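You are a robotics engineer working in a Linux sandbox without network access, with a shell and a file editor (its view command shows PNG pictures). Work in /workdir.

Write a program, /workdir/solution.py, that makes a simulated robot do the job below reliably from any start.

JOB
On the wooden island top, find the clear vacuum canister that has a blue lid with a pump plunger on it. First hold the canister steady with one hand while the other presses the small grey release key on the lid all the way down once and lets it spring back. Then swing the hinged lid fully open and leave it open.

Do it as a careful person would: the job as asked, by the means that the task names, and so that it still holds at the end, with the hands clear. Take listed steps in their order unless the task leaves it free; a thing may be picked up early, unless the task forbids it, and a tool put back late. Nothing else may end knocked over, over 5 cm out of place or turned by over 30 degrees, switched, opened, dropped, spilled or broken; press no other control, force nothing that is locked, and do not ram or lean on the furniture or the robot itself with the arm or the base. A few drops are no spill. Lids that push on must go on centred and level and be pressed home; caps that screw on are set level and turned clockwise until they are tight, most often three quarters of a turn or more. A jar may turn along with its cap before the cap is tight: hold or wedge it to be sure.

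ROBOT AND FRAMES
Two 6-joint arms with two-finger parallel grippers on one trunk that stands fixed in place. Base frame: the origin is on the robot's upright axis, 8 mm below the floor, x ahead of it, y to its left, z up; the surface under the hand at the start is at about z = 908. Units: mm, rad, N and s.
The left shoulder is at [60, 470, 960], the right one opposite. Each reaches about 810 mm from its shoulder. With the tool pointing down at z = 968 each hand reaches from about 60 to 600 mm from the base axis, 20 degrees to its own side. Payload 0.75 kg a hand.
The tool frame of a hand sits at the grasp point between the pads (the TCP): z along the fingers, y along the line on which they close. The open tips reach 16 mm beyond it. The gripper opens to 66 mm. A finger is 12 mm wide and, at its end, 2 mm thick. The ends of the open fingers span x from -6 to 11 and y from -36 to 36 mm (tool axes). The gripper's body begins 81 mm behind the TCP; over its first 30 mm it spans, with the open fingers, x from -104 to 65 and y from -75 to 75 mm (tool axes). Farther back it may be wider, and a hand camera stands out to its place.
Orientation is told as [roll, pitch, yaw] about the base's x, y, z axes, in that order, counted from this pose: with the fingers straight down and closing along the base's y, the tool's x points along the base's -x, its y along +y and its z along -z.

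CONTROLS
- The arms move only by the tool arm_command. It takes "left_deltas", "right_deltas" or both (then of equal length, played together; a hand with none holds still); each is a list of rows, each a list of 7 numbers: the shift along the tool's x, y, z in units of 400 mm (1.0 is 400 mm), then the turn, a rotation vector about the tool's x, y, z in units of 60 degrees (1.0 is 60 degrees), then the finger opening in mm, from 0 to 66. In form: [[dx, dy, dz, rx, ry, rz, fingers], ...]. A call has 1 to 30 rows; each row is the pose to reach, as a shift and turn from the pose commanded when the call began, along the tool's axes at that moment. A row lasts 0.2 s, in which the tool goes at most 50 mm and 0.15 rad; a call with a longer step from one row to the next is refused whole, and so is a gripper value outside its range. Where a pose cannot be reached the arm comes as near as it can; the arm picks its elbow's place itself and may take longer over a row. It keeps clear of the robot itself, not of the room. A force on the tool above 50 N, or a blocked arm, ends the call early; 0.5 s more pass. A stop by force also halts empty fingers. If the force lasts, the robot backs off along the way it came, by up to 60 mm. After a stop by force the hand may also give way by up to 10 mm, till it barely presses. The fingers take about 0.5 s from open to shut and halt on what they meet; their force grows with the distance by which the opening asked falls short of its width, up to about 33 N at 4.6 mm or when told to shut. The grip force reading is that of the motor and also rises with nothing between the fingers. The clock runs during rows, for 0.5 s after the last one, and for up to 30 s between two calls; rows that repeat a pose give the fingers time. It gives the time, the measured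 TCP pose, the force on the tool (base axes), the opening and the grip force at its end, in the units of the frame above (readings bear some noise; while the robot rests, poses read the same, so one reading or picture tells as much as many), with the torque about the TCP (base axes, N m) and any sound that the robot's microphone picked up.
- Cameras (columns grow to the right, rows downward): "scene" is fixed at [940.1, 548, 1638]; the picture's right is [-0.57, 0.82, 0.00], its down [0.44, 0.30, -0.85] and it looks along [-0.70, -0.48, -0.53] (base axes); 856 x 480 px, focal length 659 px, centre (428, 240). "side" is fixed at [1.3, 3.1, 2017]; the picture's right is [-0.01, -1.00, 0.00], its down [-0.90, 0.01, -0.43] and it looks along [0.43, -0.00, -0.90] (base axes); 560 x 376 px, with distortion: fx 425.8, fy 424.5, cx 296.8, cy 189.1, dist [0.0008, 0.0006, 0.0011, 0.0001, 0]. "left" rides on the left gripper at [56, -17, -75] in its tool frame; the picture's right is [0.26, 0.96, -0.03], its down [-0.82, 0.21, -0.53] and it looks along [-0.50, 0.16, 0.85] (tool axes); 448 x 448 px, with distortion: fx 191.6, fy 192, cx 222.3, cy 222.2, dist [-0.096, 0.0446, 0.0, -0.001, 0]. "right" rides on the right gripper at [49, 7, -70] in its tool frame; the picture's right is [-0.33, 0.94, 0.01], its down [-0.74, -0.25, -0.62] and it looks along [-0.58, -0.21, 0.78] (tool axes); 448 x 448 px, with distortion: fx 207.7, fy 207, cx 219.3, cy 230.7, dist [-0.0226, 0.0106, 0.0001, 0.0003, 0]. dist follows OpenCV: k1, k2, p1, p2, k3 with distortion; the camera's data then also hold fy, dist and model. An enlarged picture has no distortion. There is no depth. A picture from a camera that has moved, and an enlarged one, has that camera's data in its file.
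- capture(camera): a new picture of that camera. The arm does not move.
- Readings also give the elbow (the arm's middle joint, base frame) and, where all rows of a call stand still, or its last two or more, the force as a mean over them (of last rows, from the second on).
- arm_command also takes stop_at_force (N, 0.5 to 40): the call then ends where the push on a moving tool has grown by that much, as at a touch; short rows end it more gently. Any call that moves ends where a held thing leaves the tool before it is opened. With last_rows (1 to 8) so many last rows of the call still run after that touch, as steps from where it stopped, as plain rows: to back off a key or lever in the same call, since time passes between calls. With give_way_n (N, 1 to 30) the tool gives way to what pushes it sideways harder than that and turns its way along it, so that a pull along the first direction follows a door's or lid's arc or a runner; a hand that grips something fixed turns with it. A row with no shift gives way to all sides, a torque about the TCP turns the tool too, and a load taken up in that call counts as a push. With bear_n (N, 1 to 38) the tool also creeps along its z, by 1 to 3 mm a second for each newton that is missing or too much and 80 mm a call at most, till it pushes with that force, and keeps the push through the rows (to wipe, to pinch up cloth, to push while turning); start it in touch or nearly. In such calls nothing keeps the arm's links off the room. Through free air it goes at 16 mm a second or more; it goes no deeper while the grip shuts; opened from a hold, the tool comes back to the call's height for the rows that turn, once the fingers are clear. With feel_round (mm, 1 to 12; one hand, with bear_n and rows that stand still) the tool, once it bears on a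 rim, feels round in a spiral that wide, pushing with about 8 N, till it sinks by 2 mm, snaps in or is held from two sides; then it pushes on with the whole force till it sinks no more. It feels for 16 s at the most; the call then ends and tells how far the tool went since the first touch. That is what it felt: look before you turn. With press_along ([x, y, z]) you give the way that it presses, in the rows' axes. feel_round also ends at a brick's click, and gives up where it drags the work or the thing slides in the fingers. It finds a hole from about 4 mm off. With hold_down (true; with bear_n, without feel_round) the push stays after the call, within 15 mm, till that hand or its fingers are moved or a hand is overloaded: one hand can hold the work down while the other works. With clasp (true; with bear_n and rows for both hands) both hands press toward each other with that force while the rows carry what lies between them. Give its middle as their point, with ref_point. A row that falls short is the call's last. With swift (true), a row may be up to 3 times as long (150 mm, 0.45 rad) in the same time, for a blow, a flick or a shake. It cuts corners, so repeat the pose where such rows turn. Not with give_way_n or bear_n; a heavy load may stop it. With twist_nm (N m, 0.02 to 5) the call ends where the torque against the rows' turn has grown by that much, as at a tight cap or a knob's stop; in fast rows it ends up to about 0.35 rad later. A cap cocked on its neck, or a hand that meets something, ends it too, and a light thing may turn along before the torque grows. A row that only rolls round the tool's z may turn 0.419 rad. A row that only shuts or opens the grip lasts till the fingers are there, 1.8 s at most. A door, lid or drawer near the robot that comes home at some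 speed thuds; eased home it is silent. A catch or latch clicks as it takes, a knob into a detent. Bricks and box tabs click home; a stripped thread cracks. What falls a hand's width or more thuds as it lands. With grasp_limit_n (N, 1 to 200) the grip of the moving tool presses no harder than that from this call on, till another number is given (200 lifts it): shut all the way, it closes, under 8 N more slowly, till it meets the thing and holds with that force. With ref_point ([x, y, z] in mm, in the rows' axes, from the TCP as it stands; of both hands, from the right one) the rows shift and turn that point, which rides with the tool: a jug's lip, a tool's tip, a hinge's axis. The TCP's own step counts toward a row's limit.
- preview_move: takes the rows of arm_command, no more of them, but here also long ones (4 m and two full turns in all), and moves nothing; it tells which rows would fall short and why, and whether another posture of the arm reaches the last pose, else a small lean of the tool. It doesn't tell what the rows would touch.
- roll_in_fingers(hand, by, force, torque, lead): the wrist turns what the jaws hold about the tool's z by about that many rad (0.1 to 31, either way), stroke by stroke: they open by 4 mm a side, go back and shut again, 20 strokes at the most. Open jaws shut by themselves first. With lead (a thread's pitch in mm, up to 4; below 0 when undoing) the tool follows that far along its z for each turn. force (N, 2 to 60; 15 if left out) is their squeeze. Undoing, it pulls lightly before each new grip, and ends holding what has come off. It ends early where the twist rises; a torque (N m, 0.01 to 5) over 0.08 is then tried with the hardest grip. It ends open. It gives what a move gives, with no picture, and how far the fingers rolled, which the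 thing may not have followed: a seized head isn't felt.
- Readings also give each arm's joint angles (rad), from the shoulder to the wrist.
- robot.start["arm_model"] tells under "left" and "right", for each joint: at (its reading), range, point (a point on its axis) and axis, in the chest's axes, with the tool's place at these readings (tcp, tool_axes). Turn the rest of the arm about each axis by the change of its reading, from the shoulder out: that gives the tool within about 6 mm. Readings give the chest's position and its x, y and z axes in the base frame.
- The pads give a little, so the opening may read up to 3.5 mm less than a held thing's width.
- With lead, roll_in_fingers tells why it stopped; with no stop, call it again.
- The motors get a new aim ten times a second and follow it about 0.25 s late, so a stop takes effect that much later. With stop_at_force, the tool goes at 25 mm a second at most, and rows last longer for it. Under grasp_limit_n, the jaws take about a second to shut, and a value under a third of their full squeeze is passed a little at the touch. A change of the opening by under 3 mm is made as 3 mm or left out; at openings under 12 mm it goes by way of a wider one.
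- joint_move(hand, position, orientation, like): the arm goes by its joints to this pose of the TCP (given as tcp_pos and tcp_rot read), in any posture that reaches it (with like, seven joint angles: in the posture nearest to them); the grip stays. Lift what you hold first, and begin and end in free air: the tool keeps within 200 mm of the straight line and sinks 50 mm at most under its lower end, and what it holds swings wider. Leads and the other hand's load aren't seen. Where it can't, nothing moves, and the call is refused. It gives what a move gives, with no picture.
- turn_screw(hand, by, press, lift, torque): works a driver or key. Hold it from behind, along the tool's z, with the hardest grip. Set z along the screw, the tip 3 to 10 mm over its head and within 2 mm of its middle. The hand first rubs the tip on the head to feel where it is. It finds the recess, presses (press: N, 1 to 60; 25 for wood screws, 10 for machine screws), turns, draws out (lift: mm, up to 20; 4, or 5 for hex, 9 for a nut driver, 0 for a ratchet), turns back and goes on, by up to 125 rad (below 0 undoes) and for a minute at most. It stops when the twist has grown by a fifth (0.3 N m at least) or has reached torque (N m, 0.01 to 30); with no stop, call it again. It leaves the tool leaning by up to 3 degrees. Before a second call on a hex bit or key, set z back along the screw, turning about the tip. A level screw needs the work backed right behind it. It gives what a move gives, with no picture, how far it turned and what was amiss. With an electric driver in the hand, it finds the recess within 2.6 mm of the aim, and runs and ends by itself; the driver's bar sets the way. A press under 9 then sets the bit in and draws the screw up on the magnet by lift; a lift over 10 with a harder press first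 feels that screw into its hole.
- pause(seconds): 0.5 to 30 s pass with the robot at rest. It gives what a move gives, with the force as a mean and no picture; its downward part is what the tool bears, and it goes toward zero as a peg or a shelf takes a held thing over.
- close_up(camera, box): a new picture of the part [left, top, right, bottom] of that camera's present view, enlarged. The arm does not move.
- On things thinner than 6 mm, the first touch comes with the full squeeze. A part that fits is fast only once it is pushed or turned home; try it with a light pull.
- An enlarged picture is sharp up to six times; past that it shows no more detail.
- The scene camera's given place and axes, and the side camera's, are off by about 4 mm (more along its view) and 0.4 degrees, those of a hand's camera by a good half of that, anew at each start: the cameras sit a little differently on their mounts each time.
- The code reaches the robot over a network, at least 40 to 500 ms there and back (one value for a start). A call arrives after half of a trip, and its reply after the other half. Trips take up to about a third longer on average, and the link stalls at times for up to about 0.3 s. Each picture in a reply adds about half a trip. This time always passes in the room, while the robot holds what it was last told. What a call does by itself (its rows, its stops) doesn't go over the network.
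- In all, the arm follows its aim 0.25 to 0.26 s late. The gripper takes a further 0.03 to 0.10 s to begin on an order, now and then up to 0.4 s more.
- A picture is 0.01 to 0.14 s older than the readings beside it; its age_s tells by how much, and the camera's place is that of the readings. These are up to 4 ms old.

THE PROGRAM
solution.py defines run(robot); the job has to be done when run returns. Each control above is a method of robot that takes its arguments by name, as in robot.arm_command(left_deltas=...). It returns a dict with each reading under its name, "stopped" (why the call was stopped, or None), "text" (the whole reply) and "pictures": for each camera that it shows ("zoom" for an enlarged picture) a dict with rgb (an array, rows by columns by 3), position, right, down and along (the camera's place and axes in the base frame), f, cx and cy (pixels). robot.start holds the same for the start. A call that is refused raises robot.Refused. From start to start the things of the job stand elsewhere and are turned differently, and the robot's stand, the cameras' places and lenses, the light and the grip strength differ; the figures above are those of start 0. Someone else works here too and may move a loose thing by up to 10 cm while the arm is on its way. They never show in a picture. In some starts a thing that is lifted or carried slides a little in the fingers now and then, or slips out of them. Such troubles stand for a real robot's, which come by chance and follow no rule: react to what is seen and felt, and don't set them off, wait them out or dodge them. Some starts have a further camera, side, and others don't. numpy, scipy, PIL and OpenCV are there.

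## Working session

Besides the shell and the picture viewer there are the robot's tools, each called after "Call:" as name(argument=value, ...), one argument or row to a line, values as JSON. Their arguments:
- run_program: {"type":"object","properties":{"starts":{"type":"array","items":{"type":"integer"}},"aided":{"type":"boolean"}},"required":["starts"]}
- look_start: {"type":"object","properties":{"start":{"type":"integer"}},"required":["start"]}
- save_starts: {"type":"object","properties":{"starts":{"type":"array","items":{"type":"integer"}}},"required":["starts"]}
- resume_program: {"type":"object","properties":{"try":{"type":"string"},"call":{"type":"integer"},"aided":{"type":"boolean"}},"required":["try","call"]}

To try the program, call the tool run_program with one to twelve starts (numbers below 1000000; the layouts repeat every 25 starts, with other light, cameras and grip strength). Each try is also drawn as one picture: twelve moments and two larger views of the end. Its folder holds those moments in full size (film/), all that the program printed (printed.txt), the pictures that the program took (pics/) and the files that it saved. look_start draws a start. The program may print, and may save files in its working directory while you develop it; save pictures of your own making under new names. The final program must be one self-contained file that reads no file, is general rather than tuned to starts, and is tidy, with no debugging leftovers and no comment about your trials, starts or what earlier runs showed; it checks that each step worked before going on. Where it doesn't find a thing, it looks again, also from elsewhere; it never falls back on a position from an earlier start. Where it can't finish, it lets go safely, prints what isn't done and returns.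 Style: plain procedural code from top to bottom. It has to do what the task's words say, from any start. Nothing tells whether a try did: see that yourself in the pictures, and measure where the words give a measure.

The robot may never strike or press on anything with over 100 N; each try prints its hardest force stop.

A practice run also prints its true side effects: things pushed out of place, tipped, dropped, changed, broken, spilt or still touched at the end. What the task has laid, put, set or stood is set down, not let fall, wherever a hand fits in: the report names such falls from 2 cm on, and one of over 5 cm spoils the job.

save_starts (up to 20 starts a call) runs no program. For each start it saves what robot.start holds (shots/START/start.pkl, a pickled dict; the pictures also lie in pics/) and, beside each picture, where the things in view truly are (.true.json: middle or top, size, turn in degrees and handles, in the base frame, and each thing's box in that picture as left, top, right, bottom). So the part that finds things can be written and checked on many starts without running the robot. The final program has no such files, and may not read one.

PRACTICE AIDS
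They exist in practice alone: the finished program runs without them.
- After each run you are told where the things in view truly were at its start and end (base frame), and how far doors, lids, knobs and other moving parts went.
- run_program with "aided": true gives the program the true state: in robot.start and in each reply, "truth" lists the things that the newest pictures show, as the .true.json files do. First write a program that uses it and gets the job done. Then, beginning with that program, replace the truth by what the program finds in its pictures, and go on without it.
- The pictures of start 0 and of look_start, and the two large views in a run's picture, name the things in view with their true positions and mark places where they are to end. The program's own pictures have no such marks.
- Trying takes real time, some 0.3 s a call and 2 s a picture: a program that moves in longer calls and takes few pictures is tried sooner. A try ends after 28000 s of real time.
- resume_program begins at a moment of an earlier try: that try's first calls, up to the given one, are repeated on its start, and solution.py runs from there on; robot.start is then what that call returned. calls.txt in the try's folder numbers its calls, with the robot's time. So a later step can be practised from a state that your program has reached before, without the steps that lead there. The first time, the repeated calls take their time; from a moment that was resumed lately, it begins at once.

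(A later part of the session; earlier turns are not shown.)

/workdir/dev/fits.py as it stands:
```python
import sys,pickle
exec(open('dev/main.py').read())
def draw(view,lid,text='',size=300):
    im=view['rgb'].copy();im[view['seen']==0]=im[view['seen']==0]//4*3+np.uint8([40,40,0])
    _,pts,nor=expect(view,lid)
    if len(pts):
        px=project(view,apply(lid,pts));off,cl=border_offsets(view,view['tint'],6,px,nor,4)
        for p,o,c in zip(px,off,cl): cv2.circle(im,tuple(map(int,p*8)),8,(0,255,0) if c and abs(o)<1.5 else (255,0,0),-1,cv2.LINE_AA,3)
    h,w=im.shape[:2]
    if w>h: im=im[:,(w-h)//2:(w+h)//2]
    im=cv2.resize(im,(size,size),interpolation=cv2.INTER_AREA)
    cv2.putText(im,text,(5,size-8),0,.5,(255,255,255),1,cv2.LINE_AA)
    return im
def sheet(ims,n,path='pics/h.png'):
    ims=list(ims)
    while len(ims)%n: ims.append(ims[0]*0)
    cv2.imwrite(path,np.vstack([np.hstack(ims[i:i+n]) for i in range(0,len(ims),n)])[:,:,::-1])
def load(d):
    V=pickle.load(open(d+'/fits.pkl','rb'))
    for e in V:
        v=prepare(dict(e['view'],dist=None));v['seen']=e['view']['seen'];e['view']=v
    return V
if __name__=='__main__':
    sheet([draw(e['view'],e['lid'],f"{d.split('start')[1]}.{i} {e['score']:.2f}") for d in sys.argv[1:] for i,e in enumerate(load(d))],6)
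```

```bash
cd /workdir; cut -c1-230 runs/008_start8/trace.txt; python3 dev/fits.py runs/008_start8
```

```text
## spot (array([469.9, -47.9, 903.7]), 170.5) [0.82, 0.94]
## plan_hold_and_press [1.78, 'right', (array([16.5, 63.5, 83.5]), -0.0), 'left', (array([ 51.6, -41.6, 115.5]), -45.0)] [0.82, 0.94]
6.1 r follow<swing_<come_n 12 [ 21.9 122.2 141.8] [ 22.4  81.7 180.7] F [-12  -6  -4] op 56.1 0.2 key -0.0 lid -0.0 [474.0, -54.0, 933.0] 171.0 0 
  sight right True 0.92 E [-0.5  4.  13.9] [-1.9  0.   2.2]
8.8 r follow<settle<come_n 7 [16.4 69.3 70.5] [ 16.2  30.2 110.7] F [2 0 6] op 56.1 0.0 key -0.0 lid -0.0 [474.0, -54.0, 933.0] 171.0 0 
9.8 r follow<settle<come_n 1 [19.4 70.8 64.4] [ 19.2  31.4 104.3] F [ 0 -1  5] op 56.1 0.0 key -0.0 lid -0.0 [474.0, -54.0, 933.0] 171.0 0 
  sight right True 0.75 E [ 0.1  3.  14.1] [-2.2 -0.4  2.5]
11.4 r sink<take_h 2 [18.4 72.1 60.2] [ 18.   32.8 100.1] F [ 2 -1  6] op 56.1 0.1 key -0.0 lid -0.0 [474.0, -54.0, 933.0] 171.0 0 
12.7 r sink<take_h 2 [19.  71.3 55.7] [18.6 31.9 95.6] F [ 2 -2  6] op 56.1 0.0 key -0.0 lid -0.0 [474.0, -54.0, 933.0] 171.0 0 
13.9 r sink<take_h 2 [19.7 71.3 51.7] [19.3 31.8 91.5] F [-1 -2  5] op 56.1 0.0 key -0.0 lid -0.0 [474.0, -54.0, 933.0] 171.0 0 
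15.1 r sink<take_h 2 [18.5 69.9 51.2] [18.3 30.6 91.4] F [ 2 -1  8] op 56.3 0.7 key -0.0 lid -0.0 [474.0, -54.0, 933.0] 171.0 0 
16.3 r sink<take_h 2 [18.2 69.2 50.5] [17.9 30.  91.3] F [ 1 -1 11] op 56.5 1.1 key -0.0 lid -0.0 [474.0, -54.0, 933.0] 171.0 0 
17.5 r sink<take_h 2 [17.7 68.2 49.9] [17.4 29.1 91.3] F [ 2 -1 12] op 56.9 3.0 key -0.0 lid -0.0 [474.0, -54.0, 933.0] 171.0 0 
20.3 r take_h 8 [17.7 66.4 51.9] [17.2 29.7 91.2] F [ 0 -2 14] op 53.8 7.0 key -0.0 lid -0.0 [474.0, -54.0, 933.0] 171.0 0 
24.7 l follow<swing_<come_n 18 [ 76.3 -65.2 192. ] F [-10  15  -9] op 0.0 16.9 key -0.0 lid -0.0 [474.0, -54.0, 933.0] 171.0 0 
  sight left True 0.89 E [-3.   9.7  7.3] [2.1 2.7 0.5]
27.3 l follow<settle<come_n 7 [ 41.5 -34.5 125.9] F [-1  0  4] op 0.0 16.9 key -0.0 lid -0.0 [474.0, -54.0, 933.0] 171.0 0 
28.3 l follow<settle<come_n 1 [ 46.9 -34.8 110.7] F [ 7 -7  5] op 0.0 17.5 key -0.0 lid -0.0 [474.0, -54.0, 933.0] 171.0 0 
29.3 l follow<settle<come_n 1 [ 47.1 -36.6 109.1] F [ 6 -8  0] op 0.0 17.4 key -0.0 lid -0.0 [474.0, -54.0, 933.0] 171.0 0 
30.8 l follow<settle<come_n 1 [ 47.4 -37.1 108.7] F [ 5 -6 -5] op 0.0 16.5 key -0.0 lid -0.0 [474.0, -54.0, 933.0] 171.0 0 
31.8 l follow<settle<come_n 1 [ 47.7 -37.4 119.1] F [ 10 -14   1] op 0.0 17.2 key -0.0 lid -0.0 [474.0, -54.0, 933.0] 171.0 0 
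  sight left True 0.92 E [ 1.8 14.3  6.1] [ 2.5  2.6 -0.1]
33.8 l follow<settle<come_n 1 [ 46.2 -39.8 120.5] F [ 5 -6 -2] op 0.0 16.7 key -0.0 lid -0.0 [474.0, -54.0, 933.0] 171.0 0 
34.8 l follow<settle<come_n 1 [ 47.6 -37.6 120.8] F [-2  4 -7] op 0.0 16.9 key -0.0 lid -0.0 [474.0, -54.0, 933.0] 171.0 0 
36.3 l follow<settle<come_n 1 [ 47.6 -37.5 121. ] F [ 2 -2 -2] op 0.0 17.2 key -0.0 lid -0.0 [474.0, -54.0, 933.0] 171.0 0 
37.3 l follow<settle<come_n 1 [ 47.  -37.3 122.8] F [-6 10 -7] op 0.0 17.2 key -0.0 lid -0.0 [474.0, -54.0, 933.0] 171.0 0 
38.3 l follow<settle<come_n 1 [ 47.3 -37.  123.7] F [-10  14  -7] op 0.0 17.2 key -0.0 lid -0.0 [474.0, -54.0, 933.0] 171.0 0 
39.8 l follow<settle<come_n 1 [ 47.2 -36.8 123.7] F [-6 10 -2] op 0.0 17.2 key -0.0 lid -0.0 [474.0, -54.0, 933.0] 171.0 0 
41.0 l follow<settle<press_ 2 [ 46.6 -36.5 110.4] F [ 2 -3  6] op 0.0 17.0 key -0.0 lid -0.0 [474.0, -54.0, 933.0] 171.0 0 
42.0 l follow<settle<press_ 1 [ 46.8 -36.3 106. ] F [-4  6  0] op 0.0 16.6 key -0.0 lid -0.0 [474.0, -54.0, 933.0] 171.0 0 
43.2 l sink<press_ 2 [ 47.2 -36.7 104.4] F [ 2 -3  7] op 0.0 17.2 key -0.0 lid -0.0 [474.0, -54.0, 933.0] 171.0 0 
44.4 l sink<press_ 2 [ 47.1 -36.9 101.4] F [ 1 -3  7] op 0.0 17.2 key -0.0 lid -0.0 [474.0, -54.0, 933.0] 171.0 0 
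45.6 l sink<press_ 2 [ 46.5 -35.8 100.9] F [ 7 -8 12] op 0.0 17.3 key 0.2 lid -0.0 [474.0, -54.0, 933.0] 171.0 0 
46.9 l sink<press_ 2 [ 45.9 -34.9 100.1] F [  8 -10  14] op 0.0 17.6 key 0.8 lid -0.0 [474.0, -54.0, 933.0] 171.0 0 
48.0 l sink<press_ 2 [ 45.6 -34.7  99.8] F [ 7 -9 16] op 0.0 16.9 key 0.9 lid -0.0 [474.0, -54.0, 933.0] 171.0 0 
49.2 l sink<press_ 2 [ 45.5 -34.5  99.6] F [ 6 -9 17] op 0.0 16.9 key 1.1 lid -0.0 [474.0, -54.0, 933.0] 171.0 0 
50.5 l sink<press_ 2 [ 45.4 -34.5  99.4] F [  8 -11  18] op 0.0 17.2 key 1.2 lid -0.0 [474.0, -54.0, 933.0] 171.0 0 
51.7 l sink<press_ 2 [ 45.5 -34.5  99.2] F [ 7 -9 18] op 0.0 17.3 key 1.4 lid -0.0 [474.0, -54.0, 933.0] 171.0 0 
53.0 l sink<press_ 2 [ 45.6 -34.5  98.9] F [ 5 -8 19] op 0.0 16.7 key 1.6 lid -0.0 [474.0, -54.0, 933.0] 171.0 0 
54.1 l sink<press_ 2 [ 45.8 -34.4  98.7] F [ 6 -6 22] op 0.0 17.1 key 1.7 lid -0.0 [474.0, -54.0, 933.0] 171.0 0 
55.3 l sink<press_ 2 [ 45.5 -34.1  98.7] F [ 3 -4 21] op 0.0 17.3 key 1.7 lid -0.0 [474.0, -54.0, 933.0] 171.0 0 {'heard': 'click'}
56.6 l sink<press_ 2 [ 45.3 -33.7  98.3] F [ 6 -7 25] op 0.0 17.2 key 2.4 lid -0.0 [474.0, -54.0, 933.0] 171.0 0 
58.4 l sink<press_ 2 [ 46.2 -35.6 113.8] F [-10  13  -4] op 0.0 17.5 key -0.0 lid -0.0 [474.0, -54.0, 933.0] 171.0 0 
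60.7 l follow<settle<press_ 7 [ 71.5 -59.3 176.2] F [ 0 -1 -8] op 0.0 17.1 key -0.0 lid -0.0 [474.0, -53.0, 933.0] 171.0 0 
61.9 l follow<settle<press_ 2 [ 73.4 -63.8 200.9] F [ 6 -9 -1] op 0.0 17.1 key -0.0 lid -0.0 [474.0, -53.0, 933.0] 171.0 0 
66.5 l follow<swing_<go_hom 18 [ 264.2 -497.3  246.8] F [8 0 2] op 0.0 16.9 key -0.0 lid -0.0 [474.0, -53.0, 933.0] 171.0 0 
68.1 r let_go 3 [16.3 71.6 43.3] [15.5 26.3 91.2] F [ 2 -1  8] op 65.9 0.1 key -0.0 lid -0.0 [474.0, -53.0, 933.0] 170.0 0 
69.3 r sink<let_go 2 [19.2 74.8 61.6] [ 17.   27.1 107.1] F [ 2  1 -9] op 65.9 0.1 key -0.0 lid -0.0 [474.0, -53.0, 933.0] 170.0 0 
70.9 r follow<let_go 4 [ 21.4 117.6 155.8] [ 19.7  70.1 201.6] F [ 2  2 -7] op 65.9 0.2 key -0.0 lid -0.0 [474.0, -53.0, 933.0] 170.0 0 
74.1 r follow<swing_<go_hom 12 [ 99.4 467.3 245. ] [107.5 402.  249.5] F [ 3  1 -7] op 65.9 0.0 key -0.0 lid -0.0 [474.0, -53.0, 933.0] 170.0 0 
## spot (array([469.8, -47. , 904.5]), 170.4) [0.83, 0.95]
## plan_lift [1.67, 'left', (45, 15, -15, 0, 15, 0)] [0.83, 0.95]
82.2 l follow<swing_<come_n 24 [  65.9 -130.   138.3] [  66.6 -113.5  195.6] F [-12   7  -1] op 59.6 0.1 key -0.0 lid -0.0 [474.0, -53.0, 933.0] 170.0 0 
  sight left True 0.86 E [ 6.4 10.9 19.3] [4.3 0.8 0.9]
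84.9 l follow<settle<come_n 7 [ 40.5 -96.2  77.6] [ 40.8 -81.3 135.3] F [-2  2  2] op 59.6 0.1 key -0.0 lid -0.0 [474.0, -53.0, 933.0] 170.0 0 
85.9 l follow<settle<come_n 1 [ 43.2 -97.3  72.1] [ 43.1 -81.8 129.7] F [ 3 -3  3] op 59.6 0.0 key -0.0 lid -0.0 [474.0, -53.0, 933.0] 170.0 0 
  sight left True 0.73 E [10.3 11.8 23.4] [3.9 0.6 0.6]
87.3 l follow<settle<come_n 1 [ 45.3 -98.6  72.8] [ 45.4 -83.1 130.4] F [ 1 -1  4] op 59.6 0.1 key -0.0 lid -0.0 [474.0, -53.0, 933.0] 170.0 0 
88.5 l follow<settle<open_l 2 [ 49.5 -78.   57.9] [ 49.  -62.6 115.4] F [-10   9   3] op 59.6 0.1 key -0.0 lid -0.0 [474.0, -53.0, 933.0] 170.0 0 
89.5 l follow<settle<open_l 1 [ 44.7 -75.9  63.1] [ 44.8 -60.4 120.7] F [-10   9   3] op 59.6 0.0 key -0.0 lid -0.0 [474.0, -53.0, 933.0] 170.0 0 
90.5 l follow<settle<open_l 1 [ 44.4 -67.   68.9] [ 44.2 -51.4 126.4] F [-12   9   2] op 59.6 0.1 key -0.0 lid -0.0 [474.0, -53.0, 933.0] 170.0 0 
91.7 l follow<open_l 2 [ 44.3 -66.7  69.3] [ 43.7 -50.9 126.8] F [-8  6 -2] op 59.6 0.1 key -0.0 lid -0.0 [474.0, -53.0, 933.0] 170.0 0 
93.1 l follow<open_l 3 [ 45.4 -67.2  75.7] [ 44.2 -51.7 133.3] F [ 3 -1 -8] op 59.6 0.0 key -0.0 lid -0.0 [474.0, -53.0, 933.0] 170.0 0 
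94.5 l follow<open_l 3 [ 46.3 -68.2  80.7] [ 45.  -52.4 139.3] F [  1  -1 -15] op 60.7 2.0 key -0.0 lid 0.1 [473.0, -52.0, 934.0] 170.0 1 
96.1 l follow<open_l 4 [ 46.1 -66.5 106.9] [ 46.1 -52.6 166. ] F [  0  -4 -15] op 60.7 2.7 key -0.0 lid 0.1 [472.0, -49.0, 946.0] 168.0 12 
97.3 l follow<open_l 2 [ 44.  -64.6 115.4] [ 44.6 -51.2 174.6] F [  1  -3 -14] op 60.7 2.7 key -0.0 lid 0.0 [472.0, -51.0, 949.0] 166.0 16 
98.5 l follow<open_l 2 [ 43.3 -63.3 139.6] [ 43.7 -51.7 198.1] F [ 2  0 -7] op 59.6 0.1 key -0.0 lid 0.0 [471.0, -58.0, 934.0] 171.0 1 
99.5 l follow<open_l 1 [ 46.1 -58.5 144. ] [ 46.8 -47.6 202.6] F [-2  3 -6] op 59.6 0.1 key -0.0 lid -0.0 [471.0, -59.0, 933.0] 171.0 0 
100.5 l follow<open_l 1 [ 46.8 -54.1 148.4] [ 46.8 -43.3 207. ] F [-5  6 -5] op 59.6 0.1 key -0.0 lid -0.0 [471.0, -59.0, 933.0] 171.0 0 
101.5 l follow<open_l 1 [ 45.3 -49.9 157.3] [ 46.  -39.5 216. ] F [-8  7 -3] op 59.6 0.2 key -0.0 lid -0.0 [471.0, -59.0, 933.0] 171.0 0 
102.5 l follow<open_l 1 [ 45.9 -44.2 162.4] [ 46.5 -34.3 221.2] F [-10  10  -1] op 59.6 0.1 key -0.0 lid -0.0 [471.0, -59.0, 933.0] 171.0 0 
103.6 l follow<open_l 1 [ 44.8 -37.5 168.9] [ 44.9 -28.5 227.8] F [-12  11  -2] op 59.6 0.0 key -0.0 lid -0.0 [471.0, -59.0, 933.0] 171.0 0 
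104.6 l follow<open_l 1 [ 45.2 -29.5 172.1] [ 45.2 -20.8 231. ] F [-12  12  -2] op 59.6 0.1 key -0.0 lid -0.0 [471.0, -59.0, 933.0] 171.0 0 
105.6 l follow<open_l 1 [ 44.1 -23.2 175.4] [ 44.2 -15.  234.5] F [-11  12  -2] op 59.6 0.0 key -0.0 lid -0.0 [471.0, -59.0, 933.0] 171.0 0 
106.8 l follow<open_l 2 [ 45.4 -16.  181.4] [ 45.5  -8.4 240.5] F [-12  13  -2] op 59.6 0.0 key -0.0 lid -0.0 [471.0, -59.0, 933.0] 171.0 0 
108.1 l follow<open_l 2 [ 45.4  -8.6 187.1] [ 45.1  -1.8 246.3] F [-12  12  -2] op 59.6 0.0 key -0.0 lid -0.0 [471.0, -59.0, 933.0] 171.0 0 
109.3 l follow<open_l 2 [ 45.3  -1.1 188.6] [ 45.2   5.  247.9] F [-12  13  -1] op 59.6 0.0 key -0.0 lid -0.0 [471.0, -59.0, 933.0] 171.0 0 
110.5 l follow<open_l 2 [ 43.6   8.8 192.9] [ 43.6  14.4 252.3] F [-12  14  -2] op 59.6 0.1 key -0.0 lid -0.0 [471.0, -59.0, 933.0] 171.0 0 
111.5 l follow<open_l 1 [ 45.2  16.3 195.5] [ 45.5  21.5 254.9] F [-12  14   0] op 59.6 0.0 key -0.0 lid -0.0 [471.0, -59.0, 933.0] 171.0 0 
112.5 l follow<open_l 1 [ 45.1  23.9 197.9] [ 45.1  28.5 257.3] F [-11  14  -2] op 59.6 0.0 key -0.0 lid -0.0 [471.0, -59.0, 933.0] 171.0 0 
113.7 l follow<open_l 2 [ 44.6  31.4 200.6] [ 44.6  35.1 260. ] F [-12  14   0] op 59.6 0.2 key -0.0 lid -0.0 [471.0, -59.0, 933.0] 171.0 0 
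114.9 l follow<open_l 2 [ 45.2  39.8 203.6] [ 45.2  42.9 263.1] F [-12  15  -2] op 59.6 0.1 key -0.0 lid -0.0 [471.0, -59.0, 933.0] 171.0 0 
116.1 l follow<open_l 2 [ 45.4  48.  204.4] [ 45.5  50.5 264. ] F [-12  16  -1] op 59.6 0.2 key -0.0 lid -0.0 [471.0, -59.0, 933.0] 171.0 0 
117.3 l follow<open_l 2 [ 44.9  56.5 205.3] [ 44.8  58.5 264.8] F [-12  15  -1] op 59.6 0.0 key -0.0 lid -0.0 [471.0, -59.0, 933.0] 171.0 0 
118.5 l follow<open_l 2 [ 44.8  65.3 204.7] [ 44.8  66.7 264.3] F [-11  15  -2] op 59.6 0.0 key -0.0 lid -0.0 [471.0, -59.0, 933.0] 171.0 0 
119.5 l follow<open_l 1 [ 44.6  72.5 206. ] [ 44.4  72.8 265.6] F [-11  16  -2] op 59.6 0.1 key -0.0 lid -0.0 [471.0, -59.0, 933.0] 171.0 0 
120.7 l follow<open_l 2 [ 45.6  82.7 205.6] [ 45.7  82.6 265.2] F [-12  18  -1] op 59.6 0.0 key -0.0 lid -0.0 [471.0, -59.0, 933.0] 171.0 0 
121.7 l follow<open_l 1 [ 45.6  88.9 203.5] [ 45.9  88.7 263.1] F [-12  18  -2] op 59.6 0.1 key -0.0 lid -0.0 [471.0, -59.0, 933.0] 171.0 0 
123.1 l follow<settle<open_l 3 [ 38.2  56.2 184.2] [ 36.4  59.3 243.6] F [ 14 -17  -1] op 59.6 0.0 key -0.0 lid -0.0 [471.0, -59.0, 933.0] 171.0 0 
124.3 l follow<settle<open_l 2 [ 45.5  49.7 204.1] [ 45.3  52.5 263.6] F [ 14 -18   0] op 59.6 0.0 key -0.0 lid -0.0 [471.0, -59.0, 933.0] 171.0 0 
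125.7 l follow<open_l 3 [ 63.  -14.5 256.6] [ 63.4 -12.3 316.2] F [ 13 -14   2] op 59.6 0.1 key -0.0 lid -0.0 [471.0, -59.0, 933.0] 171.0 0 
131.3 l follow<swing_<go_hom 24 [ 247.4 -500.2  249.1] [ 238.9 -441.5  255.4] F [ 1  0 -9] op 59.6 0.0 key -0.0 lid -0.0 [471.0, -59.0, 933.0] 171.0 0 
## measure_lid [(array([466.5, -52.7, 905.4]), 171.0), -0.23] [0.93, 0.97]
```

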